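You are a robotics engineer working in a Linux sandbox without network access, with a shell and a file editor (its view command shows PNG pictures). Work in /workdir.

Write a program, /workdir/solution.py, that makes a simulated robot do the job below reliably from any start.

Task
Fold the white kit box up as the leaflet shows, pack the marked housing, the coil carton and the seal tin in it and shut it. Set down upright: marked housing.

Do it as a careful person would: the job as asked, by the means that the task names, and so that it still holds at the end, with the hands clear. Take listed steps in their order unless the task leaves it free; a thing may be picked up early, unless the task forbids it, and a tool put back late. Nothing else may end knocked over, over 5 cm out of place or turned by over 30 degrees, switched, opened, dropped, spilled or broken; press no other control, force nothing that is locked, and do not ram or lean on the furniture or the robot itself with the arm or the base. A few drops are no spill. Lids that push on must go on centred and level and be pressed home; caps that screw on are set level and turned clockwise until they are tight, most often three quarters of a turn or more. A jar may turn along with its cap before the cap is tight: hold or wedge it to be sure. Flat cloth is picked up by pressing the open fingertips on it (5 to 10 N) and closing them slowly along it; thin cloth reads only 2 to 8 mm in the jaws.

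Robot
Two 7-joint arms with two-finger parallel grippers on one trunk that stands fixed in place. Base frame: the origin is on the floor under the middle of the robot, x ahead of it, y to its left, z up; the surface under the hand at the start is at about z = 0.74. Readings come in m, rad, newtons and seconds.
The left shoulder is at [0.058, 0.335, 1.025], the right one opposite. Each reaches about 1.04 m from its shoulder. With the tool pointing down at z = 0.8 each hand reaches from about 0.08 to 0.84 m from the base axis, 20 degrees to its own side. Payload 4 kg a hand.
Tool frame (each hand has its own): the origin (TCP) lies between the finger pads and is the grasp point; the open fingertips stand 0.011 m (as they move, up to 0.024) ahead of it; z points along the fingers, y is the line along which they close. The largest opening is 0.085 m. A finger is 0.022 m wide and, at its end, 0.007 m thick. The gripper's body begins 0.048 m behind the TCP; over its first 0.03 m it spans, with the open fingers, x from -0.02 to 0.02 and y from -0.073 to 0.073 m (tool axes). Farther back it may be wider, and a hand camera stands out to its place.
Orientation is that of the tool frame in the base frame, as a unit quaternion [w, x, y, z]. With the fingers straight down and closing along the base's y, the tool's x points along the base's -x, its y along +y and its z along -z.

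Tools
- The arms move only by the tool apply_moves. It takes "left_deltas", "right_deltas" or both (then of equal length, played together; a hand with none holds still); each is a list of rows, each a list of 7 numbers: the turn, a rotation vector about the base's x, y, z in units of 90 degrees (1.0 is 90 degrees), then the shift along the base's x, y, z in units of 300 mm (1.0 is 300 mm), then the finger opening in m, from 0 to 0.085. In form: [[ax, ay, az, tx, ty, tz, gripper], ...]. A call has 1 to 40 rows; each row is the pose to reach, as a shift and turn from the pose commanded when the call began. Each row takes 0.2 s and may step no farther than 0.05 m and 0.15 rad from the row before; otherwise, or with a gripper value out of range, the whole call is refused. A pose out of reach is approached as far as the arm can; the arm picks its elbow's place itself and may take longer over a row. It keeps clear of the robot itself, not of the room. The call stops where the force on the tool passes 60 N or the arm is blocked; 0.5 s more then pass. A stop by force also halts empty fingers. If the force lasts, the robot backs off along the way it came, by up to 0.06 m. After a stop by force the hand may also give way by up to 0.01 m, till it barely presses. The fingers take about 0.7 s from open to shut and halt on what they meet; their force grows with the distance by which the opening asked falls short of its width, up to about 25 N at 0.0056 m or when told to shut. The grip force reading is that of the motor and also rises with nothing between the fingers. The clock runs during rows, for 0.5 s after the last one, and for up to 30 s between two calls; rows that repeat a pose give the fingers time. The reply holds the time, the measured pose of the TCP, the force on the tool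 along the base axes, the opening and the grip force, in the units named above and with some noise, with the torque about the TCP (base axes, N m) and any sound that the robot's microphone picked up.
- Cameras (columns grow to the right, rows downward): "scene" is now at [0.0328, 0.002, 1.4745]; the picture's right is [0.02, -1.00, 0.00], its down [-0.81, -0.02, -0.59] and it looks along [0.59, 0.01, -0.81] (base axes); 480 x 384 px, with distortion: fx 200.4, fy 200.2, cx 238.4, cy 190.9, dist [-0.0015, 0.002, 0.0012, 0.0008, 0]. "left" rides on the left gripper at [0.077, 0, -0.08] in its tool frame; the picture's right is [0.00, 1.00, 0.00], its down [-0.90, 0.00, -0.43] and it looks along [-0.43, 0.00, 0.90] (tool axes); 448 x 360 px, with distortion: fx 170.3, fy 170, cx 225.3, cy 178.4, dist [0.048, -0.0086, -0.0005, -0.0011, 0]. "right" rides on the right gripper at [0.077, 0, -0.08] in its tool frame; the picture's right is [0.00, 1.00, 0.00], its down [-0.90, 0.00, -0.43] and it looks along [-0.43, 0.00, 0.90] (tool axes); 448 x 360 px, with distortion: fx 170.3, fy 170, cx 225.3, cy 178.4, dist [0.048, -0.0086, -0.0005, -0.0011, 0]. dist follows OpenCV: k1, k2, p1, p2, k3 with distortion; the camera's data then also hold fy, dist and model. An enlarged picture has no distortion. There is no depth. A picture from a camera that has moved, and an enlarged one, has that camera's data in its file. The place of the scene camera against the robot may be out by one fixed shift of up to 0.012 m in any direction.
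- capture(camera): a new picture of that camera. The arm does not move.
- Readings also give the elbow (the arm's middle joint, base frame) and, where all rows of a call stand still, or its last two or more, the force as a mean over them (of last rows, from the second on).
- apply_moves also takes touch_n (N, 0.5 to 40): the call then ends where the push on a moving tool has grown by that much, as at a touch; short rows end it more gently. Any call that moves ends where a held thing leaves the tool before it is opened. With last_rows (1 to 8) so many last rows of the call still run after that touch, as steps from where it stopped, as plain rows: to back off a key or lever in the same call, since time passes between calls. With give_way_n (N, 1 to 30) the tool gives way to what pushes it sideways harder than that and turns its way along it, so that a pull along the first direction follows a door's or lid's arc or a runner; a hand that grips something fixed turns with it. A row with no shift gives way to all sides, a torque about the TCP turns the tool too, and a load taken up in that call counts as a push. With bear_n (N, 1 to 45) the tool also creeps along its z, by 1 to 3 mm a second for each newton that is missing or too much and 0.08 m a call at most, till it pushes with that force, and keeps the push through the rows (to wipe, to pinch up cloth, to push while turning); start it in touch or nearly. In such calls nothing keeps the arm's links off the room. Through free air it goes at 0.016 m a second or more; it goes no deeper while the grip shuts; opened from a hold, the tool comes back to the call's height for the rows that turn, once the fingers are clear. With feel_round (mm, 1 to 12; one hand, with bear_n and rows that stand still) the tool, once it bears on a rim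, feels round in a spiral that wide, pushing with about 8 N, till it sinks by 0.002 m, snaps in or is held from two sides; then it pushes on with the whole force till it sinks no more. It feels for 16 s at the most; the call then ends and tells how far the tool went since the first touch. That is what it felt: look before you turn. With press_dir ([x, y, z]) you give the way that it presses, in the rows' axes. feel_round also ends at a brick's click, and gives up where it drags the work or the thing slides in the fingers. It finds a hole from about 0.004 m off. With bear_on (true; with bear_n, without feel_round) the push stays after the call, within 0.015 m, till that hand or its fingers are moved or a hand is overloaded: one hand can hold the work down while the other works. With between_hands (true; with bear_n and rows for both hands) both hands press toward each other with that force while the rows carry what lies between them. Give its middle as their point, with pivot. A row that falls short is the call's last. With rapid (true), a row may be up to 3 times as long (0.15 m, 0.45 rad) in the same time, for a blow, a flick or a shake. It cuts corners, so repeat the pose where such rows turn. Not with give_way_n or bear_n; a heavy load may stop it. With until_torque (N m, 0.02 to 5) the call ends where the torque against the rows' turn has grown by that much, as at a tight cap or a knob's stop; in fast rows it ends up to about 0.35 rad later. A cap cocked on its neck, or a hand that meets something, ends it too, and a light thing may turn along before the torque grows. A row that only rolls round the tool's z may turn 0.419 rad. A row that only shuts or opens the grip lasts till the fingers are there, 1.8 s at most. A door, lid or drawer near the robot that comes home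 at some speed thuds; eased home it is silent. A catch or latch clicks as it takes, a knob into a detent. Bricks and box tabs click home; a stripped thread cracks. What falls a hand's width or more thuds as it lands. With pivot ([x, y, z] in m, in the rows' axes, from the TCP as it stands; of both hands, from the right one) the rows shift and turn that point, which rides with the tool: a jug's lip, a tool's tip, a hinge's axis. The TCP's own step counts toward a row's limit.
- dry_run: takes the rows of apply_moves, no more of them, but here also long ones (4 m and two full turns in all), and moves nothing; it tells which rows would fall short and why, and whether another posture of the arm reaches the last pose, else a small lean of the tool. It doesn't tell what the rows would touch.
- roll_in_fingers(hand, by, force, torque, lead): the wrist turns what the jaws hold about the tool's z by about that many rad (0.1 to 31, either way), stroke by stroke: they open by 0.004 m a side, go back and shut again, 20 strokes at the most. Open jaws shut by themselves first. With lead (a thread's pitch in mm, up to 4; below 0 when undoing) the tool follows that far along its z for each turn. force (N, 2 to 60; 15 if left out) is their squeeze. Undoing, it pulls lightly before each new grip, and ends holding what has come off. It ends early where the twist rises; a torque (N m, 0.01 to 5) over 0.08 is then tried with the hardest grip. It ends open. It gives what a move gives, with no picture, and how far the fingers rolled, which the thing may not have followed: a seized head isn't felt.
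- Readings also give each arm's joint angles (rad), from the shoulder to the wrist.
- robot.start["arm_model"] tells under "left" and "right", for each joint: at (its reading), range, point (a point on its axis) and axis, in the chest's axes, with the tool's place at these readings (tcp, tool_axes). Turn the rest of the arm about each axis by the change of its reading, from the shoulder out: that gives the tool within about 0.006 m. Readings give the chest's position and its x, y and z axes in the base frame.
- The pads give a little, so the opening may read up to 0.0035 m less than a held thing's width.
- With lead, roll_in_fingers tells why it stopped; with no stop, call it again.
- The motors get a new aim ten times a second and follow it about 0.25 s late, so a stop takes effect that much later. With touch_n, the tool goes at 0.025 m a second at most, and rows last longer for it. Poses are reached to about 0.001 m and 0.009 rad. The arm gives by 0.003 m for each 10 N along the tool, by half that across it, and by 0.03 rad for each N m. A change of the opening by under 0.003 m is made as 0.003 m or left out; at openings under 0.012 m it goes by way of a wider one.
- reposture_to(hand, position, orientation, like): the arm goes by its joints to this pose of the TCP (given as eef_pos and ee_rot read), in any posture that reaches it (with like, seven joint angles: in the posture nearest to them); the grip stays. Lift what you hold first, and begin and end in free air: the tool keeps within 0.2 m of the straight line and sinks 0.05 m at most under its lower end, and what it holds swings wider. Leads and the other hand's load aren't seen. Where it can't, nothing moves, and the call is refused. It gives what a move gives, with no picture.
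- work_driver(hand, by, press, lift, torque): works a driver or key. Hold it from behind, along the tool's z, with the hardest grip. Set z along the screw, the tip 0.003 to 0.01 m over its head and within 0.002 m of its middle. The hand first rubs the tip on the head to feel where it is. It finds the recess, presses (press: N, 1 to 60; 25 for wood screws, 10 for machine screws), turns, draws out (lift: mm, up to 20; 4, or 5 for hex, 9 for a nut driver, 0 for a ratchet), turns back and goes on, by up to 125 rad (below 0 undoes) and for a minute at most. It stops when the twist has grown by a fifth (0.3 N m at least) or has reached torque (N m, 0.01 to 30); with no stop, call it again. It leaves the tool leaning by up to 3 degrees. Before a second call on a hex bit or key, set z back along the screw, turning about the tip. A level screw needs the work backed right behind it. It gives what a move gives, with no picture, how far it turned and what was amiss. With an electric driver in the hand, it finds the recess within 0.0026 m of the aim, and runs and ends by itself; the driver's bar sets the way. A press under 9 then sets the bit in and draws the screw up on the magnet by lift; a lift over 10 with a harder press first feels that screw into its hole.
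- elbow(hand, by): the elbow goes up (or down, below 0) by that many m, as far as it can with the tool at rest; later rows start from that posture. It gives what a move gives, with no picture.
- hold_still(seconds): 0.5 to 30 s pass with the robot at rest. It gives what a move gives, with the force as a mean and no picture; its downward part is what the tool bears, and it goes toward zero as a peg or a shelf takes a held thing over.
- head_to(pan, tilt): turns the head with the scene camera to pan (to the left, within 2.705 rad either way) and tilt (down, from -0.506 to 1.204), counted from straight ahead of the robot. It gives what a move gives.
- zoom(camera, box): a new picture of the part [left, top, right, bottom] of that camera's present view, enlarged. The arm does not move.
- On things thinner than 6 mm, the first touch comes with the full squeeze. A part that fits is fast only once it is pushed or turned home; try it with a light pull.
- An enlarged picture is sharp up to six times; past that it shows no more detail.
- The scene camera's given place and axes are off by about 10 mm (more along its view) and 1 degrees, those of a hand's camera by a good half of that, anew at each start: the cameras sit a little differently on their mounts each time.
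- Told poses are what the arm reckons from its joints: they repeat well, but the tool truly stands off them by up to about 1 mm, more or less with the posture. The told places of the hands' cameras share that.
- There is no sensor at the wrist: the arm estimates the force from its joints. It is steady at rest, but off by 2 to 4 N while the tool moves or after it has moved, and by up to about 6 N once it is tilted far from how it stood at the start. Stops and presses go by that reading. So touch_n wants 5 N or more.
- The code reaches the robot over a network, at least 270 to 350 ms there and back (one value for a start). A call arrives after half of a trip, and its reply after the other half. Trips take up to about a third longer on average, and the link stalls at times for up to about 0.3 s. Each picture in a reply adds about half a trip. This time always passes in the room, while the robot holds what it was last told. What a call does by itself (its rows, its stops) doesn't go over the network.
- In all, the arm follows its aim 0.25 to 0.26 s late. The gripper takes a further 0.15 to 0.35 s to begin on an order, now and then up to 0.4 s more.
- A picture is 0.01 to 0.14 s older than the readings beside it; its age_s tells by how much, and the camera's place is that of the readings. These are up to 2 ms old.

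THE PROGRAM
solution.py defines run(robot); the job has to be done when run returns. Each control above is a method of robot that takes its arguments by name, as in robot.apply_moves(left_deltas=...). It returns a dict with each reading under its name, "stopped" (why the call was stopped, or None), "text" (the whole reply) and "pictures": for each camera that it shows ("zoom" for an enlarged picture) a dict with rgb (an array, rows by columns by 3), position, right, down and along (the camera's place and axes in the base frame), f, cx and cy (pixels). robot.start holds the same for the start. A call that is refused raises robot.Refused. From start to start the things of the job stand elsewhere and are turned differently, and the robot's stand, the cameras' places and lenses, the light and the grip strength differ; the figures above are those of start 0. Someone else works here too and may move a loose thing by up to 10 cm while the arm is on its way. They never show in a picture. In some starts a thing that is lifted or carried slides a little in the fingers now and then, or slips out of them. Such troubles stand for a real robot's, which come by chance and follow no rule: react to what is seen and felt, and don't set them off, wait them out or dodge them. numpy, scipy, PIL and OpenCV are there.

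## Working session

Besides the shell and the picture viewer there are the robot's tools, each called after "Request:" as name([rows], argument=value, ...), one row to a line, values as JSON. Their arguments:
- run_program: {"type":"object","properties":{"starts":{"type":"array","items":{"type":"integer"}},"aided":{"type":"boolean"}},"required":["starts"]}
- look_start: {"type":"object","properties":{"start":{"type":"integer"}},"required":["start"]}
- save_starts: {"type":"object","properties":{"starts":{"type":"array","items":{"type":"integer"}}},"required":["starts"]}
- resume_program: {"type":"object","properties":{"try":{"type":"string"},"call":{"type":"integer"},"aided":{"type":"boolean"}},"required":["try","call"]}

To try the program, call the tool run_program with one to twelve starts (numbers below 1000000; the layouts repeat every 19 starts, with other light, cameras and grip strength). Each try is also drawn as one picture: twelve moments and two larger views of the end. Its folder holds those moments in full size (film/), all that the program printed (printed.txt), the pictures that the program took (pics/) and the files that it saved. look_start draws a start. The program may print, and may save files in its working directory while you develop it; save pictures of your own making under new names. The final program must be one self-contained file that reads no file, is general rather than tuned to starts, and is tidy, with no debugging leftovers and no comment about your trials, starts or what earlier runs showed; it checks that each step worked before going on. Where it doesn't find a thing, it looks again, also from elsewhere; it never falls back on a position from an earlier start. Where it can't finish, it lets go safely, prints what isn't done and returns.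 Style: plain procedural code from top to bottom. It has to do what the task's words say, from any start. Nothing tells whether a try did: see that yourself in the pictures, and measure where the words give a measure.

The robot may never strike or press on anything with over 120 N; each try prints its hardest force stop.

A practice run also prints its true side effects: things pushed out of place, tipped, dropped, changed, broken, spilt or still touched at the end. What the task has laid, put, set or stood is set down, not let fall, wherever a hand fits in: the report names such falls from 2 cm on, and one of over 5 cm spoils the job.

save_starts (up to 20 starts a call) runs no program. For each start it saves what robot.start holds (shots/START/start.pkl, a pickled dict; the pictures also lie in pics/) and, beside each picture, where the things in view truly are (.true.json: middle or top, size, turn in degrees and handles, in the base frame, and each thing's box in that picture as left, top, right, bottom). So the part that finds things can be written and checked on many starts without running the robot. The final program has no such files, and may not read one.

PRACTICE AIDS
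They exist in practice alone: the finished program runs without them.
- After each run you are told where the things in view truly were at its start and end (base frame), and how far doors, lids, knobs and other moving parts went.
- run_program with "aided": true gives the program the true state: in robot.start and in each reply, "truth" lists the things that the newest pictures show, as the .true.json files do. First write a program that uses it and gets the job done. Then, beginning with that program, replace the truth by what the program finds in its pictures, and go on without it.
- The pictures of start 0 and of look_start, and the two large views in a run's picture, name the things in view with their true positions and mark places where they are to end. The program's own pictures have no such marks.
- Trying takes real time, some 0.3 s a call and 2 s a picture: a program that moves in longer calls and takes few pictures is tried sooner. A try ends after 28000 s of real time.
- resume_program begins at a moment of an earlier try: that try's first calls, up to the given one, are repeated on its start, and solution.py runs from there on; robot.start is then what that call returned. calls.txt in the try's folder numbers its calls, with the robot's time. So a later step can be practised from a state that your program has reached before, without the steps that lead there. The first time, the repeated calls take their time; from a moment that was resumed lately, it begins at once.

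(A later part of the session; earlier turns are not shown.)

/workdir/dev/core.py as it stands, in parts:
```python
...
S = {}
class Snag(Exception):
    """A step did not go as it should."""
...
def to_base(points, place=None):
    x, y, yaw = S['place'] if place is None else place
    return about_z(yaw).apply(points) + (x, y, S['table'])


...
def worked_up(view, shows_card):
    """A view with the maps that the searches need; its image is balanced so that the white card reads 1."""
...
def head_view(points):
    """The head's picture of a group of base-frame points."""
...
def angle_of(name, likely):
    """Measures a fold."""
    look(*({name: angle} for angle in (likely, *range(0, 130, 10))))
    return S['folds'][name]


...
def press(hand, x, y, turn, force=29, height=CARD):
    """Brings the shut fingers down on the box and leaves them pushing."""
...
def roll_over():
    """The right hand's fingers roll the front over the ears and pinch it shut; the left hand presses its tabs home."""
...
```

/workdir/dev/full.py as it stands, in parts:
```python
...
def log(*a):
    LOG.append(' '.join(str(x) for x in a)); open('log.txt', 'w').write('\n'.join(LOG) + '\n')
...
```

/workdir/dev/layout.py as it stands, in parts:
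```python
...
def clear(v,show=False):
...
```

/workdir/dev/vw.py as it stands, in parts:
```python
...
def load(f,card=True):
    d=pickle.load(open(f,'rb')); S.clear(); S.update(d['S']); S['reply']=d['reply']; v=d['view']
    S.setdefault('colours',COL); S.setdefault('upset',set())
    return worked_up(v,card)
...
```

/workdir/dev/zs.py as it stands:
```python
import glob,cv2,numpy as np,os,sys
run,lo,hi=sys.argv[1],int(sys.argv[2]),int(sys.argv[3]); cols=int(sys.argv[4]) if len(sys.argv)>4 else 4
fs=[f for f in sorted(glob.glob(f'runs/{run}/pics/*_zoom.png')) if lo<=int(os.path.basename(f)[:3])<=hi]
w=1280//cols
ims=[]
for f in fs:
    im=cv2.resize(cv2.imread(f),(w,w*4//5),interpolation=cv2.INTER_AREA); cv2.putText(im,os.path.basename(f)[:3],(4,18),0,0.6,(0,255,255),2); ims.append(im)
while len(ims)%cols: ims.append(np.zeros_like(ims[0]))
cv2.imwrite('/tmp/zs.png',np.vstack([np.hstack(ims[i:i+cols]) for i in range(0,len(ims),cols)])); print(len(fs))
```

```bash
cd /workdir && for f in $(ls runs/0[4-7]*_start*/log.txt); do a=$(grep -m1 "front curl" $f | sed 's/.*RBe=[0-9]* //; s/ off.*| L/ L/; s/ R .*//'); b=$(grep -m1 "  roll t" $f | sed 's/.*RBe=[0-9]* //; s/ off.*//'); c=$(grep -m1 "down 24" $f | sed 's/.*RBe=[0-9]* //; s/ off.*//'); g=$(grep -m1 "  pinch t" $f | sed 's/.* g/g/'); [ -n "$a" ] && echo "$(echo $f | cut -d/ -f2 | sed 's/_start/:/') $(echo $a | sed 's/ L .*//') | $(echo $b| sed 's/ B=.*//') $g"; done > /tmp/curl.txt; wc -l /tmp/curl.txt; awk '{print}' /tmp/curl.txt | sed 's/.*| //' | sed 's/F=[0-9]* //' | awk '{print $1,$2}' | sort | uniq -c | sort -k2,2V -k3,3V | awk '{printf "%s %s x%s; ",$2,$3,$1}'; echo; tail -8 /tmp/curl.txt; awk '/^RAISE THE FRONT/{f=1} /^RAISE THE WINGS/{f=0} f' runs/067_start105/log.txt | sed 's/Ls=[0-9]* Rs=[0-9]* //; s/LBe=[0-9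]* RBe=[0-9]* //; s/ | L [^R]*R / | R /' | cut -c1-150
```

```text
43 /tmp/curl.txt
T=4 I=29 x1; T=8 I=45 x1; T=8 I=46 x1; T=9 I=42 x1; T=9 I=44 x2; T=9 I=45 x3; T=10 I=40 x1; T=10 I=41 x5; T=10 I=42 x2; T=10 I=43 x4; T=10 I=44 x3; T=10 I=45 x1; T=10 I=46 x4; T=11 I=40 x2; T=11 I=43 x2; T=11 I=44 x3; T=11 I=45 x1; T=12 I=38 x1; T=12 I=43 x1; T=12 I=44 x1; T=12 I=46 x1; T=14 I=38 x1; T=26 I=19 x1; 
055:73 F=1 T=18 I=78 | F=88 T=10 I=46 g9
067:105 F=5 T=19 I=75 | F=91 T=10 I=42 g9
067:108 F=3 T=20 I=74 | F=90 T=10 I=41 g9
067:109 F=2 T=23 I=72 | F=90 T=11 I=40 g9
067:74 F=4 T=20 I=74 | F=91 T=10 I=40 g9
067:75 F=4 T=17 I=70 | F=89 T=10 I=43 g9
067:76 F=3 T=22 I=72 | F=91 T=11 I=40 g9
074:201 F=7 T=46 I=37 | F=90 T=26 I=19 g42
RAISE THE FRONT WALL
  front push t252 LFe=88 RFe=91 off -0.7,-0.6,-0.1 | R 1,-122,8 F-2,-14,9 g63
  front curl t256 LFe=88 RFe=91 F=5 T=19 I=75 off -0.7,-0.8,-0.1 | R 0,-79,50 F-1,-4,2 g61
  look v29 moved 1.1 q0.97 s0.62 err -1.8,-1.0,-0.5 F=-5(1) T=11(7) I=38(36)
  front up t265 LFe=89 RFe=91 F=88 T=10 I=39 B=1 off -1.8,-0.8,-0.5 | R 1,-37,69 F-1,-3,4 g61
  look v30 moved 0.2 q0.94 s0.69 err -1.7,-0.7,-0.2 F=46(47) T=22(7) I=24(36)
ROLL THE FRONT WALL OVER
  roll t276 LFe=92 RFe=92 F=91 T=10 I=42 B=1 off -1.5,-0.9,-0.3 | R -1,-76,42 F1,-3,1 g60
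  look v31 moved 1.1 q0.94 s0.59 err -2.0,-1.8,-0.4 F=89(91) T=0(10) I=62(42)
  narrow t281 LFe=89 RFe=91 F=87 T=11 I=51 B=1 off -2.0,-1.6,-0.4 | R -45,-68,48 F1,-2,3 g42
  upright t282 LFe=100 RFe=97 F=92 T=13 I=55 B=1 off -1.6,-1.6,-0.4 | R -45,-49,49 F0,-4,2 g42
  down 33 t284 LFe=98 RFe=96 F=92 T=14 I=73 B=1 off -1.6,-1.6,-0.4 | R -45,-47,45 F-2,-3,6 g40
  down 29 t285 LFe=96 RFe=95 F=92 T=12 I=85 B=1 off -1.6,-1.4,-0.6 | R -45,-45,44 F-2,-3,18 g39
  down 24 t287 LFe=91 RFe=91 F=91 T=18 I=110 B=1 off -1.6,-1.4,-0.6 | R -44,-48,32 F-2,-3,14 g35
  down 17 t289 LFe=91 RFe=91 F=91 T=28 I=114 B=1 off -1.6,-1.4,-0.6 | R -44,-52,28 F-3,-4,17 g24
  down 12 t291 LFe=90 RFe=90 F=90 T=37 I=118 B=1 off -1.6,-1.4,-0.6 | R -44,-54,19 F-0,0,9 g22
  down 9 t293 LFe=90 RFe=90 F=91 T=54 I=122 B=1 off -1.6,-1.4,-0.6 | R -44,-59,13 F-0,-2,6 g12
  pinch t295 LFe=90 RFe=90 F=91 T=58 I=121 B=1 off -1.6,-1.4,-0.6 | R -44,-60,12 F-1,-3,8 g9
  drag t298 LFe=90 RFe=90 F=91 T=60 I=119 B=1 off -1.6,-1.4,-0.6 | R -44,-59,9 F-4,-13,32 g9
  top 44 t302 LFe=90 RFe=90 F=90 T=63 I=117 off -1.8,0.2,-0.4 | R -43,-58,8 F-3,-10,30 g9
   KEY heard click, click
  top 38 t304 LFe=90 RFe=90 F=90 T=82 I=99 off -1.8,0.2,-0.4 | R -43,-58,6 F-1,-6,26 g9
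  top 32 t305 LFe=90 RFe=90 F=90 T=85 I=96 off -1.4,0.2,-0.4 | R -43,-58,6 F-1,-6,25 g9
  open t310 LFe=90 RFe=90 F=90 T=91 I=89 off -1.2,-0.6,-0.4 | R -45,-58,76 F-1,-1,-1 g30
  look v32 moved 1.2 q0.93 s1.00 err -1.3,-1.0,-0.7 F=91(89) T=93(91) I=95(88)
```

```bash
cd /workdir && python3 - <<'E'
import glob,re,collections
rows=collections.defaultdict(list)
for f in sorted(glob.glob('runs/0[3-7]*_start*/log.txt')):
    s=open(f).read()
    for n,e,t in re.findall(r'err \S+ ([LR][BF]e)=(-?\d+)\((-?\d+)\)\n',s): rows[n].append((int(t),int(e)-int(t),f[5:-8]))
for n,v in rows.items():
    print(n,len(v),sorted(collections.Counter(x[0] for x in v).items()),'err',sorted(collections.Counter(x[1] for x in v).items()))
    print('   ',[x for x in v if x[0]<87][:8])
print(collections.Counter(m for f in glob.glob('runs/0[4-7]*_start*/log.txt') for m in re.findall(r'  pinch t.* g(\d+)\n',open(f).read())))
for tag in ('upright','down 33','down 29','down 24','down 17','down 12','down 9','drag'):
    print(tag,sorted(collections.Counter(int(m) for f in glob.glob('runs/0[4-7]*_start*/log.txt') for m in re.findall(r'  %s t.* g(\d+)\n'%tag,open(f).read())).items()))
E
awk '/^SHUT/{f=1} f' runs/074_start201/log.txt | cut -c1-170 | head -12; grep -n "def roll_over" -A52 dev/p4_fold.py | grep -n "state\|log" | wc -l
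```

```text
RBe 47 [(88, 15), (89, 22), (90, 10)] err [(-2, 1), (-1, 25), (0, 20), (1, 1)]
    []
LBe 47 [(87, 8), (88, 28), (89, 9), (90, 2)] err [(-2, 5), (-1, 11), (0, 20), (1, 11)]
    []
RFe 41 [(88, 5), (89, 18), (90, 14), (91, 4)] err [(1, 20), (2, 21)]
    []
LFe 41 [(87, 10), (88, 24), (89, 4), (90, 3)] err [(0, 4), (1, 17), (2, 16), (3, 4)]
    []
Counter({'9': 34, '10': 3, '13': 1, '42': 1, '16': 1, '11': 1})
upright [(42, 36), (43, 3), (44, 1), (45, 1)]
down 33 [(39, 9), (40, 25), (41, 4), (42, 2), (45, 1)]
down 29 [(30, 1), (31, 1), (32, 2), (33, 1), (34, 3), (35, 4), (36, 8), (37, 4), (38, 13), (39, 3), (40, 1)]
down 24 [(31, 3), (32, 9), (33, 8), (34, 7), (35, 6), (36, 2), (37, 1), (39, 3), (40, 1), (43, 1)]
down 17 [(24, 2), (25, 2), (26, 4), (27, 10), (28, 12), (29, 9), (31, 1), (41, 1)]
down 12 [(18, 3), (19, 1), (20, 2), (21, 4), (22, 11), (23, 4), (24, 10), (25, 2), (26, 3), (42, 1)]
down 9 [(10, 1), (11, 5), (12, 11), (13, 3), (14, 2), (15, 3), (16, 2), (17, 4), (18, 2), (19, 3), (20, 2), (21, 1), (22, 1), (42, 1)]
drag [(8, 1), (9, 36), (10, 1), (17, 1), (59, 1)]
SHUT THE LID
  look v81 moved 0.2 q0.98 s0.37 err -1.8,-0.7,-0.1
  look v82 moved 0.2 q0.98 s0.47 err -1.6,-0.4,-0.1
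  press f0 -0 k 1.5 t784 Ls=90 Rs=90 LFe=90 RFe=90 LBe=88 RBe=78 F=91 T=94 I=85 off -1.6,-0.4,-0.1 | L -158,305,250 F-0,-1,-2 g85 R -0,-59,47 F-8,-5,27 g0
  lid push t793 Ls=90 Rs=90 LFe=90 RFe=90 F=91 T=94 I=85 Lid=2 Fl=56 Lw=96 Rw=96 off -0.9,-0.2,-0.2 | L 0,189,22 F0,3,-1 g61 R 0,-59,47 F-7,-5,27 g0
  lid arc t796 Ls=90 Rs=90 LFe=90 RFe=90 F=91 T=94 I=85 Lid=16 Fl=56 Lw=96 Rw=96 off -0.9,-0.2,-0.2 | L -0,170,83 F1,1,-3 g60 R 1,-59,47 F-7,-6,27 g0
  lid rel t802 Ls=90 Rs=90 LFe=90 RFe=90 LBe=88 RBe=78 F=91 T=94 I=85 B=2 Fl=56 off -0.5,0.2,0.0 | L -1,258,130 F-0,-1,-2 g60 R 1,-58,47 F-6,-4,26 g0
  lid under t807 Ls=90 Rs=90 LFe=90 RFe=90 F=91 T=94 I=85 Lid=6 Fl=57 Lw=96 Rw=96 off -0.3,0.4,-0.0 | L -0,214,11 F0,1,-1 g0 R 1,-58,47 F-6,-4,26 g0
  lid up t813 Ls=90 Rs=90 LFe=90 RFe=90 LBe=88 RBe=80 F=91 T=94 I=85 B=3 Lid=37 off 0.3,0.7,-0.0 | L -1,18,133 F-1,-0,-0 g0 R 2,-59,47 F-5,-4,25 g0
  look v83 moved 18.9 q0.66 s0.24 err -0.4,-18.1,1.3 B=20(3) Lid=6(37) Fl=61(?)
SNAG shut the lid the lid does not come up
  look v85 moved 3.0 q0.90 s1.00 err -1.4,-0.4,0.1 B=9(3) Lid=31(37) Fl=64(56)
8
```

```bash
cd /workdir && cat > /tmp/code.txt <<'E'
global state
_state = state
def state(tag=''):
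    _state(tag); head_view(to_base(np.array([(-45, y, z) for y in (-110, 0) for z in (0, 90)], float)))
    if tag == 'pinch': raise Snag('stop')
roll_over()
E
python3 dev/mk.py "$(cat /tmp/code.txt)" 74:201 'roll the front wall over'
```

```text
/workdir/runs/074_start201 376.7 call ['140']
```

Request:
resume_program(try="074_start201", call=140, aided=true)

```text
start 201: the program ran to its end; ended at 412 s after 24 calls; force stops 0; side effects: kit box is still touched; kit box front is still touched; kit box inner is still touched; picture: runs/075_start201/film.png
truly, at the start (base frame, m): white kit box middle [0.595, 0.2, 0.741], turned 174.0 degrees; marked housing middle [0.618, -0.145, 0.756], turned 75.0 degrees; white kit box inside top [0.595, 0.198, 0.743], turned 174.0 degrees; coil carton middle [0.535, -0.207, 0.755], turned 162.0 degrees; seal tin middle [0.758, -0.102, 0.75], turned 20.0 degrees; white kit box right side middle [0.493, 0.21, 0.741], turned to 0.0 degrees (shut 90.0, open 0.0); white kit box right front ear middle [0.502, 0.295, 0.741], turned to -0.0 degrees (shut 90.0, open 0.0); white kit box right back ear middle [0.484, 0.128, 0.741], turned to 0.0 degrees (shut 90.0, open 0.0); white kit box front wall middle [0.604, 0.282, 0.741], turned to -0.0 degrees (shut 90.0, open 0.0); white kit box wall top middle [0.607, 0.307, 0.741], turned to -0.0 degrees (shut 90.0, open 0.0); white kit box inner wall middle [0.609, 0.332, 0.741], turned to 0.0 degrees (shut 90.0, open 0.0); white kit box back wall middle [0.587, 0.117, 0.741], turned to -0.0 degrees (shut 90.0, open 0.0); white kit box right lid wing middle [0.486, 0.046, 0.741], turned to 0.0 degrees (shut 90.0, open 0.0); white kit box left side middle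 [0.698, 0.189, 0.741], turned to 0.0 degrees (shut 90.0, open 0.0); white kit box left front ear middle [0.707, 0.274, 0.741], turned to -0.0 degrees (shut 90.0, open 0.0); white kit box lid middle [0.579, 0.039, 0.741], turned to -0.0 degrees (shut 90.0, open 0.0)
truly, at the end (base frame, m): white kit box middle [0.495, 0.147, 0.741], turned 3.0 degrees; marked housing middle [0.618, -0.145, 0.756], turned 75.0 degrees; white kit box inside top [0.495, 0.148, 0.743], turned 3.0 degrees; coil carton middle [0.535, -0.207, 0.755], turned 162.0 degrees; seal tin middle [0.758, -0.102, 0.75], turned 20.0 degrees; white kit box left front ear middle [0.44, 0.084, 0.767], turned to 87.6 degrees (shut 90.0, open 0.0); white kit box back wall middle [0.49, 0.23, 0.741], turned to 0.3 degrees (shut 90.0, open 0.0); white kit box wall top middle [0.499, 0.08, 0.787], turned to 46.5 degrees (shut 90.0, open 0.0); white kit box front wall middle [0.499, 0.082, 0.763], turned to 80.7 degrees (shut 90.0, open 0.0); white kit box inner wall middle [0.497, 0.104, 0.788], turned to 55.9 degrees (shut 90.0, open 0.0); white kit box right back ear middle [0.552, 0.209, 0.766], turned to 87.5 degrees (shut 90.0, open 0.0); white kit box left back ear middle [0.431, 0.202, 0.766], turned to 88.3 degrees (shut 90.0, open 0.0); white kit box left side middle [0.41, 0.142, 0.763], turned to 81.2 degrees (shut 90.0, open 0.0); white kit box right front ear middle [0.556, 0.091, 0.767], turned to 87.7 degrees (shut 90.0, open 0.0); white kit box right side middle [0.58, 0.152, 0.763], turned to 81.2 degrees (shut 90.0, open 0.0); white kit box lid middle [0.486, 0.308, 0.742], turned to -0.1 degrees (shut 90.0, open 0.0)
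truly, parts that move: white kit box right side turns from 90 (shut) to 0 (open) degrees: 0 at the start, 0 to 137.3 on the way, 81.2 at the end; white kit box right front ear turns from 90 (shut) to 0 (open) degrees: -0 at the start, -6.2 to 156 on the way, 87.7 at the end; white kit box right back ear turns from 90 (shut) to 0 (open) degrees: 0 at the start, -6.1 to 153.3 on the way, 87.5 at the end; white kit box front wall turns from 90 (shut) to 0 (open) degrees: -0 at the start, -0 to 92.5 on the way, 80.7 at the end; white kit box wall top turns from 90 (shut) to 0 (open) degrees: -0 at the start, -0 to 46.5 on the way, 46.5 at the end; white kit box inner wall turns from 90 (shut) to 0 (open) degrees: 0 at the start, 0 to 55.9 on the way, 55.9 at the end; white kit box back wall turns from 90 (shut) to 0 (open) degrees: -0 at the start, -0 to 1.1 on the way, 0.3 at the end; white kit box right lid wing turns from 90 (shut) to 0 (open) degrees: 0 at the start, 0 to 0.1 on the way, 0.1 at the end
```

```bash
cd /workdir && python3 dev/zs.py 075_start201 0 999 4; sed 's/Ls=[0-9]* Rs=[0-9]* //; s/LBe=[0-9]* RBe=[0-9]* //; s/ | L [^R]*R / | R /' runs/075_start201/log.txt | cut -c1-120 | head -14
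```

```text
11
  roll t382 LFe=93 RFe=94 F=90 T=25 I=18 B=1 off -1.9,0.3,-0.1 | R 0,-76,43 F0,-3,1 g60
  look v2 moved 0.5 q0.95 s0.62 err -1.9,-0.2,-0.2 F=90(90) T=7(25) I=43(18)
  narrow t387 LFe=92 RFe=93 F=89 T=27 I=20 B=1 off -1.9,-0.2,-0.2 | R -45,-68,49 F2,-2,2 g43
  upright t389 LFe=100 RFe=98 F=92 T=28 I=26 B=1 off -1.9,-0.2,-0.2 | R -44,-51,50 F1,-4,2 g45
  down 33 t392 LFe=99 RFe=99 F=92 T=36 I=38 B=1 off -1.9,-0.2,-0.2 | R -44,-47,47 F-3,-6,11 g38
   STOP stopped in row 1 (right hand): the held thing left the tool; the comma
  down 29 t396 LFe=98 RFe=98 F=92 T=40 I=30 off -1.8,1.2,-0.2 | R -43,-46,37 F-2,-4,6 g40
  down 24 t398 LFe=103 RFe=103 F=92 T=42 I=31 off -1.8,1.2,-0.2 | R -43,-48,28 F0,-3,8 g40
  down 17 t400 LFe=98 RFe=98 F=89 T=44 I=40 off -1.8,1.0,-0.2 | R -43,-49,24 F1,-2,8 g41
  down 12 t403 LFe=93 RFe=93 F=85 T=46 I=48 off -1.8,0.8,-0.2 | R -43,-52,19 F0,-1,10 g42
  down 9 t405 LFe=88 RFe=88 F=81 T=46 I=55 off -1.8,0.8,-0.2 | R -43,-55,15 F1,0,8 g43
  pinch t412 LFe=88 RFe=88 F=81 T=46 I=56 off -1.8,0.6,-0.4 | R -43,-55,15 F1,-1,8 g43
ERR Traceback (most recent call last):
  File "solution.py", line 1574, in run
```

View /tmp/zs.png

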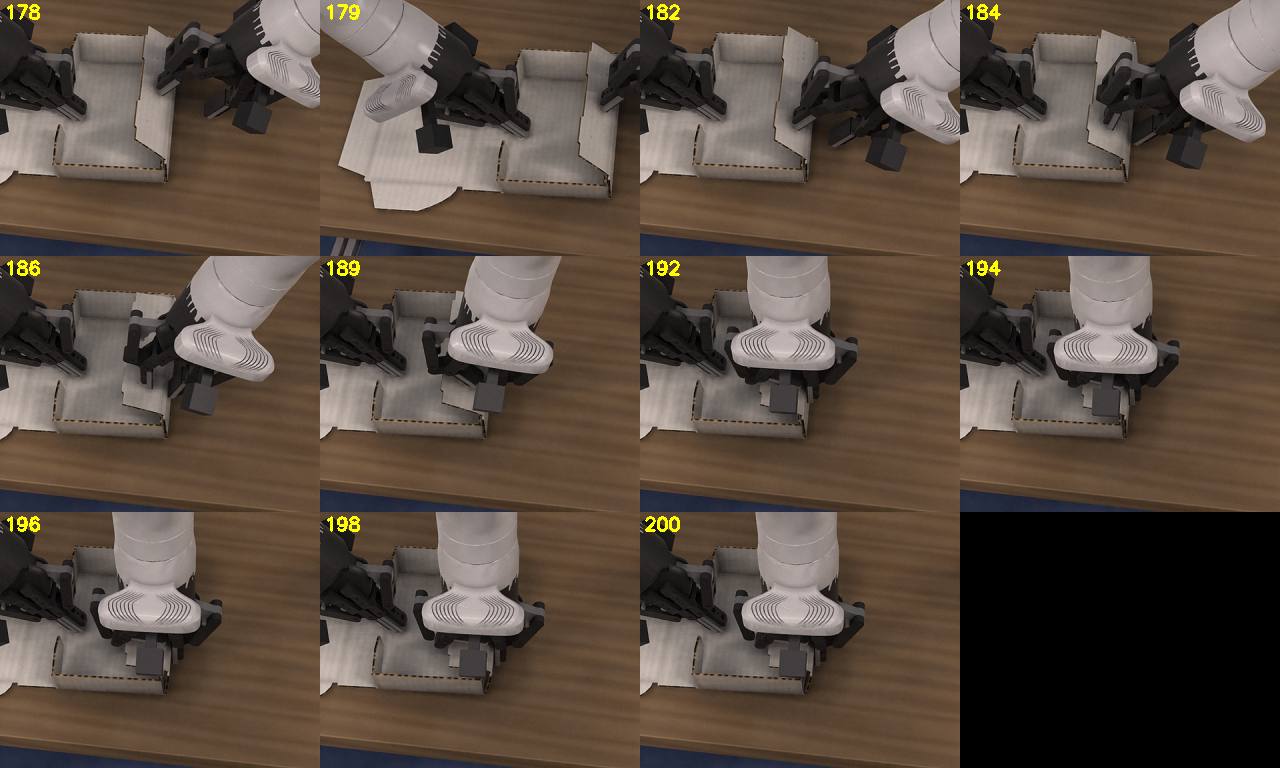

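```bash
cd /workdir && cat > dev/ears.py <<'E'
import glob,re,pickle,sys,numpy as np,warnings
sys.path.insert(0,'/workdir/dev')
import core as C
for f in sorted(glob.glob('runs/0[4-7]*_start*/log.txt')):
    s=open(f).read()
    m=re.search(r'SHUT THE LID\n  look v(\d+).*\n  look v(\d+).*\n  press.*LBe=(\d+) RBe=(\d+)',s)
    if not m: continue
    try: d=pickle.load(open(f[:-7]+'v%03d.pkl'%int(m.group(2)),'rb'))
    except Exception as e: continue
    C.S.clear(); C.S.update(d['S']); C.S['reply']=d['reply']
    v=C.worked_up(d['view'],True); C.box_view=lambda folds:v
    r=[C.angle_of(('ear',sx,1),88) for sx in (1,-1)]
    print(f[5:-8].replace('_start',':'),'R %.0f(%s) L %.0f(%s);'%(r[0],m.group(4),r[1],m.group(3)),end=' ')
E
python3 dev/mk.py >/dev/null; python3 dev/ears.py; grep -n "def roll_over" -A44 dev/p4_fold.py; grep -n "setdefault\|fold('lid') < 38" dev/p6_lid.py
```

```text
047:47 R 92(88) L 120(89); 047:53 R 92(90) L 91(87); 047:56 R 91(89) L 91(87); 047:59 R 92(88) L 120(89); 047:61 R 91(89) L 91(88); 051:39 R 91(89) L 92(87); 051:47 R 93(89) L 121(88); 051:56 R 91(89) L 91(87); 051:57 R 110(88) L 91(87); 051:59 R 91(88) L 92(88); 051:60 R 91(89) L 91(87); 051:62 R 90(88) L 90(88); 051:63 R 124(89) L 92(87); 054:59 R 91(88) L 92(88); 055:64 R 91(89) L 92(88); 055:65 R 91(89) L 92(88); 055:66 R 92(89) L 92(87); 055:68 R 90(88) L 91(87); 055:71 R 91(89) L 91(87); 055:73 R 121(88) L 121(89); 059:66 R 92(89) L 92(87); 060:66 R 93(89) L 91(87); 067:105 R 91(89) L 91(87); 067:108 R 91(89) L 92(88); 067:109 R 90(88) L 110(88); 067:74 R 90(88) L 92(88); 067:75 R 90(88) L 91(88); 067:76 R 124(90) L 92(88); 068:108 R 123(89) L 92(88); 069:108 R 123(89) L 92(88); 070:108 R 123(89) L 92(88); 074:201 R 88(78) L 92(88); 160:def roll_over():
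161-    """The right hand's fingers roll the front over the ears and pinch it shut; the left hand presses its tabs home."""
162-    def inner(x, out, z, gap):
163-        return pose((x, -61.5 - out, z), down(0, 38, -90), gap, (0, gap / 2, 0))
164-
165-    def outer(out, z, lean, gap):
166-        return pose((-45, -61.5 - out, z), down(0, lean, -90), gap, (0, -gap / 2, 0))
167-
168-    def pinch(z, gap=0):
169-        return pose((-45, -58.1, z), down(), gap)
170-
171-    def on_top(z):
172-        return pose((52, to_box(tips('right'))[1] + 1, z), down(0, 40, 90))
173-
174-    if bearing('left') < 15:
175-        press('left', 0, 42, down(0, 35, 90))
176-    move(right=[raised('right', 50), inner(0, 100, 75, 60), inner(0, 96, 48, 60)])
177-    move(step=8, right=[inner(0, out, z, 60) for out, z in ((60, 50), (40, 56), (20, 60), (5, 61), (-10, 61))]); state('roll')
178-    look(front(87, 11, 45), front(35, 4, 28))
179-    if fold('front wall') < 70:
180-        raise Snag('the front wall does not come up')
181-    move(right=[inner(0, -10, 61, gap) for gap in (55, 50, 45, 42)])
182-    move(step=10, right=inner(-45, -10, 61, 42)); state('narrow')
183-    move(step=5, right=outer(4.5, 36, 38, 42)); state('upright')
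184-    for out, z, lean, gap in ((4, 33, 25, 40), (3.5, 29, 12, 36), (3, 24, 0, 31), (2.5, 17, 0, 23), (2, 12, 0, 16), (1.5, 9, 0, 9)):
185-        move(step=5, right=[outer(out, z, lean, S['right'][2])] + [outer(out, z, lean, gap)] * 2); state('down %d' % z)
186-    S['heard'] = ''
187-    move(right=[pinch(9)] * 4); state('pinch')
188-    move(right=[pinch(z) for z in (4, 4, 4, -2, -2, -2, -8, -8, -8)]); state('drag')
189-    move(left=[raised('left', 40), pose((50, 20, 75), down(0, 40, 90)), on_top(68)])
190-    move(left=on_top(53))
191-    for z in range(44, 15, -6):
192-        move(step=4, left=[on_top(z)] * 2); state('top %d' % z)
193-        if bearing('left') > (28 if S['heard'].count('click') > 1 else 42):
194-            break
195-    move(right=[pinch(8)] * 2 + [pinch(8, 30)] * 4)
196-    move(step=15, right=pinch(75, 30)); state('open')
197-    move(right=aside('right'))
198-    move(left=aside('left'))
199-    S['folds'].update({name: 89 for name in PANELS if name[0] == 'side' or name[0] == 'ear' and name[2] < 0})
200-    look(front(90, 85, 95), front(70, 45, 95), front(52, 30, 70), front(45, 10, 45), front(30, 4, 28))
201-    if fold('front wall') < 80:
202-        S['folds'].update({name: 78 for name in PANELS if name[0] == 'side'})
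203-        raise Snag('the tabs do not click home')
204-    S['folds'].update(front(90, 85, 95))
29:    if S['folds'].setdefault('back wall', 0) < 20:
81:    if fold('lid') < 38:
```

```bash
cd /workdir && cat dev/p4_fold.py
```

```text
# ---------------------------------------------------------------- folding

def aside(hand):
    """The way up and out of the head's view of the box."""
    where = (0, 300, 110) if hand == 'left' else (0, -230, 100)
    return way_back(hand, pose(where, down(10 * SIDE[hand]), S[hand][2]), 75)


def press(hand, x, y, turn, force=29, height=CARD):
    """Brings the shut fingers down on the box and leaves them pushing."""
    def at(z):
        return pose((x, y, height + z), turn)

    move(**{hand: [raised(hand, 75), at(80 - height / 2), at(30), at(6)]})
    free = bearing(hand)
    move(**{hand: [at(1), at(-3), at(-7), at(-7)]})
    push = bearing(hand) - free
    if push < 4:
        raise Snag('the %s hand does not feel the box' % hand)
    stiffness = np.clip(push / max(to_box(tips(hand))[2] - height + 7, 1), 1.1, 3.5)
    move(step=5, **{hand: [at(-7 - np.clip((force - push) / stiffness, -5, 17))] * 2})
    look()
    state('press f0 %.0f k %.1f' % (free, stiffness))


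def break_crease(name, finger, width, outward, lean, low):
    """Lifts a flat panel off the table: a left fingertip presses against its free edge and carries it up by friction."""
    def arc(angle):
        return finger(width * cs(angle)[0] - 12, low + width * cs(angle)[1], lean)

    def pushed_back():
        return np.dot(S['reply']['left_wrist_force'][:2], cs(outward + S['place'][2]))

    held = S['right']
    for _ in range(5):
        if fold(name) > 10:
            return
        move(left=[raised('left', 75), finger(width + 7, 80, lean), finger(width + 7, 12, lean)])
        free = pushed_back()
        move(step=6, left=[finger(width + 6, low, lean)] * 2)
        move(step=4, left=[arc(0)] * 2, right=shifted('right', 6.6 * vec(*cs(outward), 0))); state('push')
        move(step=6, left=[arc(angle) for angle in np.linspace(5, 43, 8)]); state('arc')
        S['folds'][name] = 15 if pushed_back() - free > 5 else 2
        move(step=10, left=[finger(width + 7, width * cs(43)[1] - 3, lean), finger(width + 7, 4, lean)], right=held)
        look()


def raise_panel(name, finger, width, most, dwell, enough, leans):
    """Folds a panel over by its outer face, holds it there so that the crease takes a set, and lets it come back.

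    leans are the hand's at the start of the fold and at its end.
    """
    def arc(angle):
        c, s = cs(angle)
        return finger((width - 9.5) * c + 1.5 * s, 1.5 + (width - 9.5) * s - 1.5 * c, np.interp(angle, (45, 95), leans))

    beside = finger(width + 7, 4, leans[0])
    if np.linalg.norm(beside[0] - S['left'][0]) > 50:
        move(left=[raised('left', 75), finger(width + 7, 80, leans[0])])
    move(step=20, left=beside)
    move(step=12, left=[finger(width, 3, leans[0])] + [arc(angle) for angle in np.linspace(15, most, 12)]); state('over')
    wait(dwell)
    move(step=20, left=[arc(angle) for angle in np.linspace(most, 0.47 * most, 5)[1:]])
    move(left=aside('left'))
    if angle_of(name, 0.58 * most) < enough:
        raise Snag('a panel of the box does not stay up')


def edge_of_fingers(crease, sx, y):
    """Poses for the shut fingers' narrow side, so far out from a crease along y and so high.

    A lean is outward; below 0 it is away from the other hand instead.
    """
    def finger(out, z, lean):
        turn = down(0, lean, 90 - 90 * sx) if lean > 0 else down(0, -lean, 90)
        return pose((sx * (crease + out), y, z), turn, 0, (11 * sx, 0, 0))
    return finger


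def outer_finger(x, crease, sy, gap):
    """Poses for the pad of the open hand's outer finger, so far out from a crease along x and so high."""
    def finger(out, z, lean):
        return pose((x, crease + sy * out, z), down(0, lean, 90 * sy), gap, (0, sy * gap / 2, 0))
    return finger


def raise_sides():
    press('right', 0, -42, down(0, 35, -90))
    for sx, y in ((-1, -10), (1, 25)):
        if fold(('side', sx)) < 72:
            break_crease(('side', sx), edge_of_fingers(81.5, sx, y), 41.8, 90 - 90 * sx, 0, -2)
            raise_panel(('side', sx), edge_of_fingers(81.5, sx, 25), 41.8, 143, 8, 72, (8, 0))


def turn_ear(hand, sx, sy):
    """The shut fingers sweep an ear round its upright crease."""
    def at(angle, z=10):
        c, s = cs(angle)
        point = vec(sx * 84, sy * 58.3) + 36 * vec(-sx * s, sy * c) + (1.5 + 11 * abs(c) + 8 * abs(s)) * vec(sx * c, sy * s)
        return pose((*point, z), down(0, 12, 90 * sy))

    if fold(('ear', sx, sy)) > 72:
        return
    move(**{hand: [raised(hand, 75), at(-25, 80), at(-25)]})
    move(step=15, **{hand: [at(angle) for angle in np.linspace(0, 155, 11)]}); state('ear over')
    wait(3)
    move(step=25, **{hand: [at(angle) for angle in np.linspace(155, 75, 4)[1:]] + [at(75, 75)]})
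    move(**{hand: aside(hand)})
    if angle_of(('ear', sx, sy), 88) < 72:
        raise Snag('an ear does not stay in')


def turn_back_ears_in():
    if bearing('right') < 15:
        press('right', 0, -42, down(0, 35, -90))
    for sx in (1, -1):
        turn_ear('left', sx, 1)
    move(right=aside('right'))


def turn_front_ears_in():
    press('left', 0, 42, down(0, 35, 90))
    for sx in (1, -1):
        turn_ear('right', sx, -1)


def raise_front():
    """Curls the front's last panel up by its free edge, then lifts the front wall by it."""
    finger, width = outer_finger(0, -61.5, -1, 60), 89.5

    def arc(angle):
        return finger(width * cs(angle)[0] - 10, width * cs(angle)[1], 12)

    if bearing('left') < 15:
        press('left', 0, 42, down(0, 35, 90))
    if fold('inner wall') < 20:
        held = S['left']
        move(right=[raised('right', 75), finger(width + 9, 70, 12), finger(width + 9, 12, 12)])
        move(step=6, right=[finger(width + 7, 0, 12)] * 2)
        move(step=4, right=[arc(0)] * 2, left=shifted('left', (0, -5.5, 0))); state('front push')
        move(step=6, right=[arc(angle) for angle in range(3, 19, 3)]
             + [finger(*at) for at in ((68, 33, 14), (60, 37, 16), (50, 40, 18), (44, 40, 20))]); state('front curl')
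        move(step=20, right=[finger(70, 35, 25), finger(110, 25, 35)], left=held)
        look(front(1, 8, 38), front(0, 4, 20), front(0, 0, 0))
        if fold('wall top') + fold('inner wall') < 24:
            raise Snag('the front does not come off the table')
    move(right=[raised('right', 40), finger(110, 25, 35)])
    move(step=20, right=finger(80, 7, 40))
    move(step=8, right=[finger(56, 7, 40)] + [finger(52 * cs(angle)[0] + 1, 52 * cs(angle)[1], 40 - angle / 9)
                                              for angle in (12, 20, 28, 36, 44, 52, 60, 70, 80, 90)]); state('front up')
    wait(2)
    move(step=20, right=[finger(20, 50, 30), finger(50, 48, 30), finger(110, 52, 35), finger(150, 35, 38)])
    look(front(30, 4, 28), front(15, 4, 28), front(1, 8, 38))
    if fold('front wall') < 15:
        raise Snag('the front wall does not stay up')


def roll_over():
    """The right hand's fingers roll the front over the ears and pinch it shut; the left hand presses its tabs home."""
    def inner(x, out, z, gap):
        return pose((x, -61.5 - out, z), down(0, 38, -90), gap, (0, gap / 2, 0))

    def outer(out, z, lean, gap):
        return pose((-45, -61.5 - out, z), down(0, lean, -90), gap, (0, -gap / 2, 0))

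    def pinch(z, gap=0):
        return pose((-45, -58.1, z), down(), gap)

    def on_top(z):
        return pose((52, to_box(tips('right'))[1] + 1, z), down(0, 40, 90))

    if bearing('left') < 15:
        press('left', 0, 42, down(0, 35, 90))
    move(right=[raised('right', 50), inner(0, 100, 75, 60), inner(0, 96, 48, 60)])
    move(step=8, right=[inner(0, out, z, 60) for out, z in ((60, 50), (40, 56), (20, 60), (5, 61), (-10, 61))]); state('roll')
    look(front(87, 11, 45), front(35, 4, 28))
    if fold('front wall') < 70:
        raise Snag('the front wall does not come up')
    move(right=[inner(0, -10, 61, gap) for gap in (55, 50, 45, 42)])
    move(step=10, right=inner(-45, -10, 61, 42)); state('narrow')
    move(step=5, right=outer(4.5, 36, 38, 42)); state('upright')
    for out, z, lean, gap in ((4, 33, 25, 40), (3.5, 29, 12, 36), (3, 24, 0, 31), (2.5, 17, 0, 23), (2, 12, 0, 16), (1.5, 9, 0, 9)):
        move(step=5, right=[outer(out, z, lean, S['right'][2])] + [outer(out, z, lean, gap)] * 2); state('down %d' % z)
    S['heard'] = ''
    move(right=[pinch(9)] * 4); state('pinch')
    move(right=[pinch(z) for z in (4, 4, 4, -2, -2, -2, -8, -8, -8)]); state('drag')
    move(left=[raised('left', 40), pose((50, 20, 75), down(0, 40, 90)), on_top(68)])
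    move(left=on_top(53))
    for z in range(44, 15, -6):
        move(step=4, left=[on_top(z)] * 2); state('top %d' % z)
        if bearing('left') > (28 if S['heard'].count('click') > 1 else 42):
            break
    move(right=[pinch(8)] * 2 + [pinch(8, 30)] * 4)
    move(step=15, right=pinch(75, 30)); state('open')
    move(right=aside('right'))
    move(left=aside('left'))
    S['folds'].update({name: 89 for name in PANELS if name[0] == 'side' or name[0] == 'ear' and name[2] < 0})
    look(front(90, 85, 95), front(70, 45, 95), front(52, 30, 70), front(45, 10, 45), front(30, 4, 28))
    if fold('front wall') < 80:
        S['folds'].update({name: 78 for name in PANELS if name[0] == 'side'})
        raise Snag('the tabs do not click home')
    S['folds'].update(front(90, 85, 95))


def raise_wings():
    press('right', 0, 126, down(0, 35, -90))
    for sx, y in ((-1, 158), (1, 182)):
        if fold(('wing', sx)) < 89:
            break_crease(('wing', sx), edge_of_fingers(77.3, sx, y), 34, 90 - 90 * sx, 0, -1 - sx)
            raise_panel(('wing', sx), edge_of_fingers(77.3, sx, 182), 34, 161, 6, 89, (8, -10))


def raise_flap():
    press('right', -25, 158, down(0, 35, -90))
    finger = outer_finger(20, 217.8, 1, 24)
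    break_crease('flap', finger, 34, 90, 12, 0)
    for most in (108, 120):
        if fold('flap') < 55:
            raise_panel('flap', finger, 34, most, 3, 40, (22, 22))
    move(right=aside('right'))
    park()
```

```bash
cd /workdir && cat dev/p6_lid.py dev/p9_run.py && cat dev/mk.py
```

```text
# ---------------------------------------------------------------- shutting the lid

def on_lid(back, top, along):
    """A point (y, z) of the lid's outer face, so far from its crease, for the angles of the back wall and the lid."""
    return vec(61.5, 1.5) + 43.1 * vec(*cs(back)) + along * vec(*cs(back + top)) + 1.5 * vec(*cs(back + top - 90))


def behind_lid(point, lean, gap, offset):
    """The left hand's pose at a point (y, z) on the box's middle line, its wrist turned away from its stop."""
    return pose((0, *point), down(180, lean, 90), gap, (0, -offset, 0))


def leading_finger(point, lean=50, gap=0):
    return behind_lid(point, lean, gap, -gap / 2 - 7)


def raise_lid():
    """The left hand lifts the lid by its end, gets under it and stands it up."""
    length = 157.8

    def finger(out, z, lean):
        return behind_lid((61.5 + out, z), lean, 60, 30)

    def arc(angle):
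        return finger(length * cs(angle)[0] - 7 - angle / 5, 4.5 + length * cs(angle)[1], 33)

    if S['folds'].setdefault('back wall', 0) < 20:
        move(left=[raised('left', 90), finger(length + 35, 90, 33), finger(length + 35, 20, 33)])
        move(step=20, left=[finger(length + 22, 6, 33)] + [finger(length + 5, 4.5, 33)] * 2)
        move(step=4, left=[arc(0)] * 2); state('lid push')
        move(step=8, left=[arc(angle) for angle in (2, 4, 7, 10, 14, 18, 23)]); state('lid arc')
        wait(2)
        move(step=20, left=[finger(length + 5, 55, 33), finger(length + 40, 50, 33), finger(length + 60, 110, 45)]); state('lid rel')
    move(left=[raised('left', 110)] + [leading_finger(point) for point in ((288, 110), (288, 60), (258, 16))])
    move(step=12, left=leading_finger((209.5, 15))); state('lid under')
    move(step=12, left=[leading_finger(on_lid(back, 25, 104) - (0, 9 * (back < 50))) for back in (5, 10, 20, 30, 45, 60, 75, 92)])
    state('lid up')
    wait(3)
    S['folds'].update({name: 90 for name in PANELS if name[0] == 'ear'})
    look(lid(91, 27, fold('flap')), lid(5, 0, fold('flap')))
    if fold('back wall') < 70:
        raise Snag('the lid does not come up')


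def lowered(top, lean=None):
    """The left hand's pose, open across the back wall and the lid, that holds the lid at an angle."""
    y, z = on_lid(91, top - 1, 72)
    return behind_lid((y, z), lean or np.degrees(np.arccos((64.5 - y) / 80)), 80, -40)


def tucking(y, z, lean=10):
    return pose((0, y, z), down(90, lean, -90), 0, (-11, 0, 0))


def tuck_flap():
    """The side of the right fingers takes the flap's edge round and holds it until it is well behind the front wall."""
    angles = np.linspace(np.clip(fold('flap'), 42, 62), 100, 7)
    arc = [on_lid(91, 64, 113.2) + 34 * vec(*cs(155 + angle)) + (4, -10) for angle in angles]
    for _ in range(3):
        move(step=20, right=[tucking(-88, 64, 12), tucking(-88, arc[0][1] + 4, 12)])
        move(step=6, left=[lowered(58, 40), lowered(65)]); state('lid low')
        free = bearing('left')
        move(step=4, right=[tucking(*point) for point in [arc[0] + (-7, 4), *arc]]); state('flap in')
        move(step=3, left=[lowered(72), lowered(79)]); state('flap down')
        move(step=2, left=lowered(84), right=tucking(-48, 51)); state('flap deep')
        move(step=15, right=[tucking(-60, 53), tucking(-100, 70)]); state('flap left')
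        move(step=4, left=lowered(90)); state('home')
        if bearing('left') - free < 12:
            return
    raise Snag('the flap does not go in')


def shut_lid():
    """The left hand lowers the lid, while the right tucks its flap in."""
    # The right hand holds the front wall down; its wrist winds the long way round, so that its camera is out of the lid's way.
    move(right=[raised('right', 110)] + [pose((0, -170, 110), down(yaw)) for yaw in (-90, -180, -270)])
    look()
    press('right', 0, -61, down(90, 22, -90), 26, 47)
    if fold('lid') < 38:
        raise_lid()
        move(step=12, left=leading_finger(on_lid(92, 28, 72), 45))
        move(left=[leading_finger(on_lid(92, 28, 72), 45, gap) for gap in (14, 26, 38, 50, 60, 70, 80, 80)]); state('opened')
        move(step=8, left=[lowered(36, 50), lowered(45, 48)])
    else:
        # A lid that has sprung back stands up already.
        move(left=[raised('left', 150)] + [behind_lid(point, 44, 80, -40) for point in ((220, 150), (150, 110), (95, 90))]); state('behind')
    move(step=8, left=lowered(52, 44)); state('lid 52')
    move(step=10, right=[tucking(-50, 62, 22)] * 2)
    tuck_flap()
    S['folds'].update(lid(87, 93, 86))
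    wait(5)
    move(step=4, left=[shifted('left', (0, 3, 4)), shifted('left', (0, 6, 12))])
    move(step=20, left=shifted('left', (0, 30, 70)))
    park()
    look(); state('shut')
    if fold('back wall') + fold('lid') < 171:
        raise Snag('the lid does not stay shut')


# ---------------------------------------------------------------- the job

def begin(robot):
    S.clear()
    S.update(robot=robot, reply=robot.start, heard='', pan=None, held=None, upset=set(), felt=[], table=740.0,
             place=None, folds={}, colours={}, error={name: np.zeros(7) for name in ('scene', *HANDS)})
    for hand in HANDS:
        S[hand] = measured(hand)


def let_go():
    """Puts a held item back where it stood, and takes both hands off the box and away."""
    if S['held'] and measured('right')[2] > S['held']['width'] - 6:
        try:
            move(right=raised('right', CARRY))
            set_down(*S['held']['from'])
        except Snag:
            move(right=shifted('right', (0, 0, -CARRY - 10)), touch=6, roughly=True)
    S['held'] = None
    for hand in HANDS:
        point, turn, gap = measured(hand)
        if gap > S[hand][2] + 3:
            move(**{hand: [(point, turn, min(85, gap + 12))] * 4}, roughly=True)
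        if tips(hand)[2] < S['table'] + 150:
            move(step=15, **{hand: (point - turn.apply([0, 0, 25]), turn, S[hand][2])}, roughly=True)
    park()


def take_stock():
    """After a snag: finds the box again and makes room round it."""
    find_box(S['place'][2] + np.arange(-40, 41, 10))
    look()
    if fold('front wall') < 80:
        clear_room()


STEPS = [('get ready', get_ready), ('lay the blank out', lay_out), ('make room', clear_room),
         ('raise the sides', raise_sides), ('turn the back ears in', turn_back_ears_in),
         ('turn the front ears in', turn_front_ears_in), ('raise the front wall', raise_front),
         ('roll the front wall over', roll_over), ('raise the wings', raise_wings), ('raise the flap', raise_flap),
         *[('pack the ' + name, pack, name) for name in ITEMS], ('shut the lid', shut_lid)]


def run(robot):
    begin(robot)
    for number, (what, step, *arguments) in enumerate(STEPS):
        if skip(what): continue
        for attempt in range(8):
            try:
                if attempt:
                    let_go()
                if attempt and number > 1:
                    take_stock()
                step(*arguments)
                break
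            except (Snag, robot.Refused, ValueError) as snag:
                print('Could not %s: %s.' % (what, snag)); log('SNAG', what, str(snag)[:150])
        else:
            print('Not done: ' + ', '.join(what for what, *_ in STEPS[number:]) + '.')
            try:
                let_go()
            except (Snag, robot.Refused) as snag:
                print('The hands are not clear: %s.' % snag)
            return
    print('The box is folded, packed and shut.')
#!/usr/bin/env python3
"""mk.py                 clean solution.py
mk.py JOB [run:start 'step'] ['until step']   whole job with logging, from a checkpoint on
mk.py 'code' [run:start checkpoint]"""
import sys, glob, pickle, re
src = ''.join(open(f).read() for f in sorted(glob.glob('/workdir/dev/p[0-9]*.py')))
clean = re.sub(r'(?m)^ *(state\(|log\(|item_log\(|D\[|if skip\().*\n', '', src)
clean = re.sub(r'(?m); (state|log|item_log)\(.*$', '', clean)
open('/workdir/dev/core.py', 'w').write(clean)
if len(sys.argv) == 1:
    open('/workdir/solution.py', 'w').write(clean); sys.exit()
src += open('/workdir/dev/dbg.py').read()
open('/workdir/dev/full.py', 'w').write(src)
res = ''
if len(sys.argv) > 2 and sys.argv[2]:
    d = glob.glob('/workdir/runs/%03d_start%s' % (int(sys.argv[2].split(':')[0]), (sys.argv[2] + ':*').split(':')[1]))[0]
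    t, blob = pickle.load(open(d + '/saves.pkl', 'rb'))[sys.argv[3]]
    calls = [l.split()[0] for l in open(d + '/calls.txt') if l.split()[0].isdigit() and abs(float(l.split()[1]) - t) < 0.11]
    res = 'S.update(pickle.loads(%r)); D["from"] = %r' % (blob, sys.argv[3])
    print(d, t, 'call', calls)
code = {'JOB': '_run(Spy(robot))', 'DROPS': 'with_drops(robot, 0.7)'}.get(sys.argv[1], 'begin(Spy(robot))\n' + sys.argv[1])
src += '''
_begin = begin
def begin(robot):
    _begin(robot); D['until'] = %r; %s
def run(robot):
    try:
%s
    except Exception as e: log('ERR', traceback.format_exc()[-600:])
    log('end t%%.0f cpu %%.0f' %% (S['reply']['t'], time.process_time()))
''' % (sys.argv[4] if len(sys.argv) > 4 else None, res, '\n'.join('        ' + l for l in code.split('\n')))
open('/workdir/solution.py', 'w').write(src)
```

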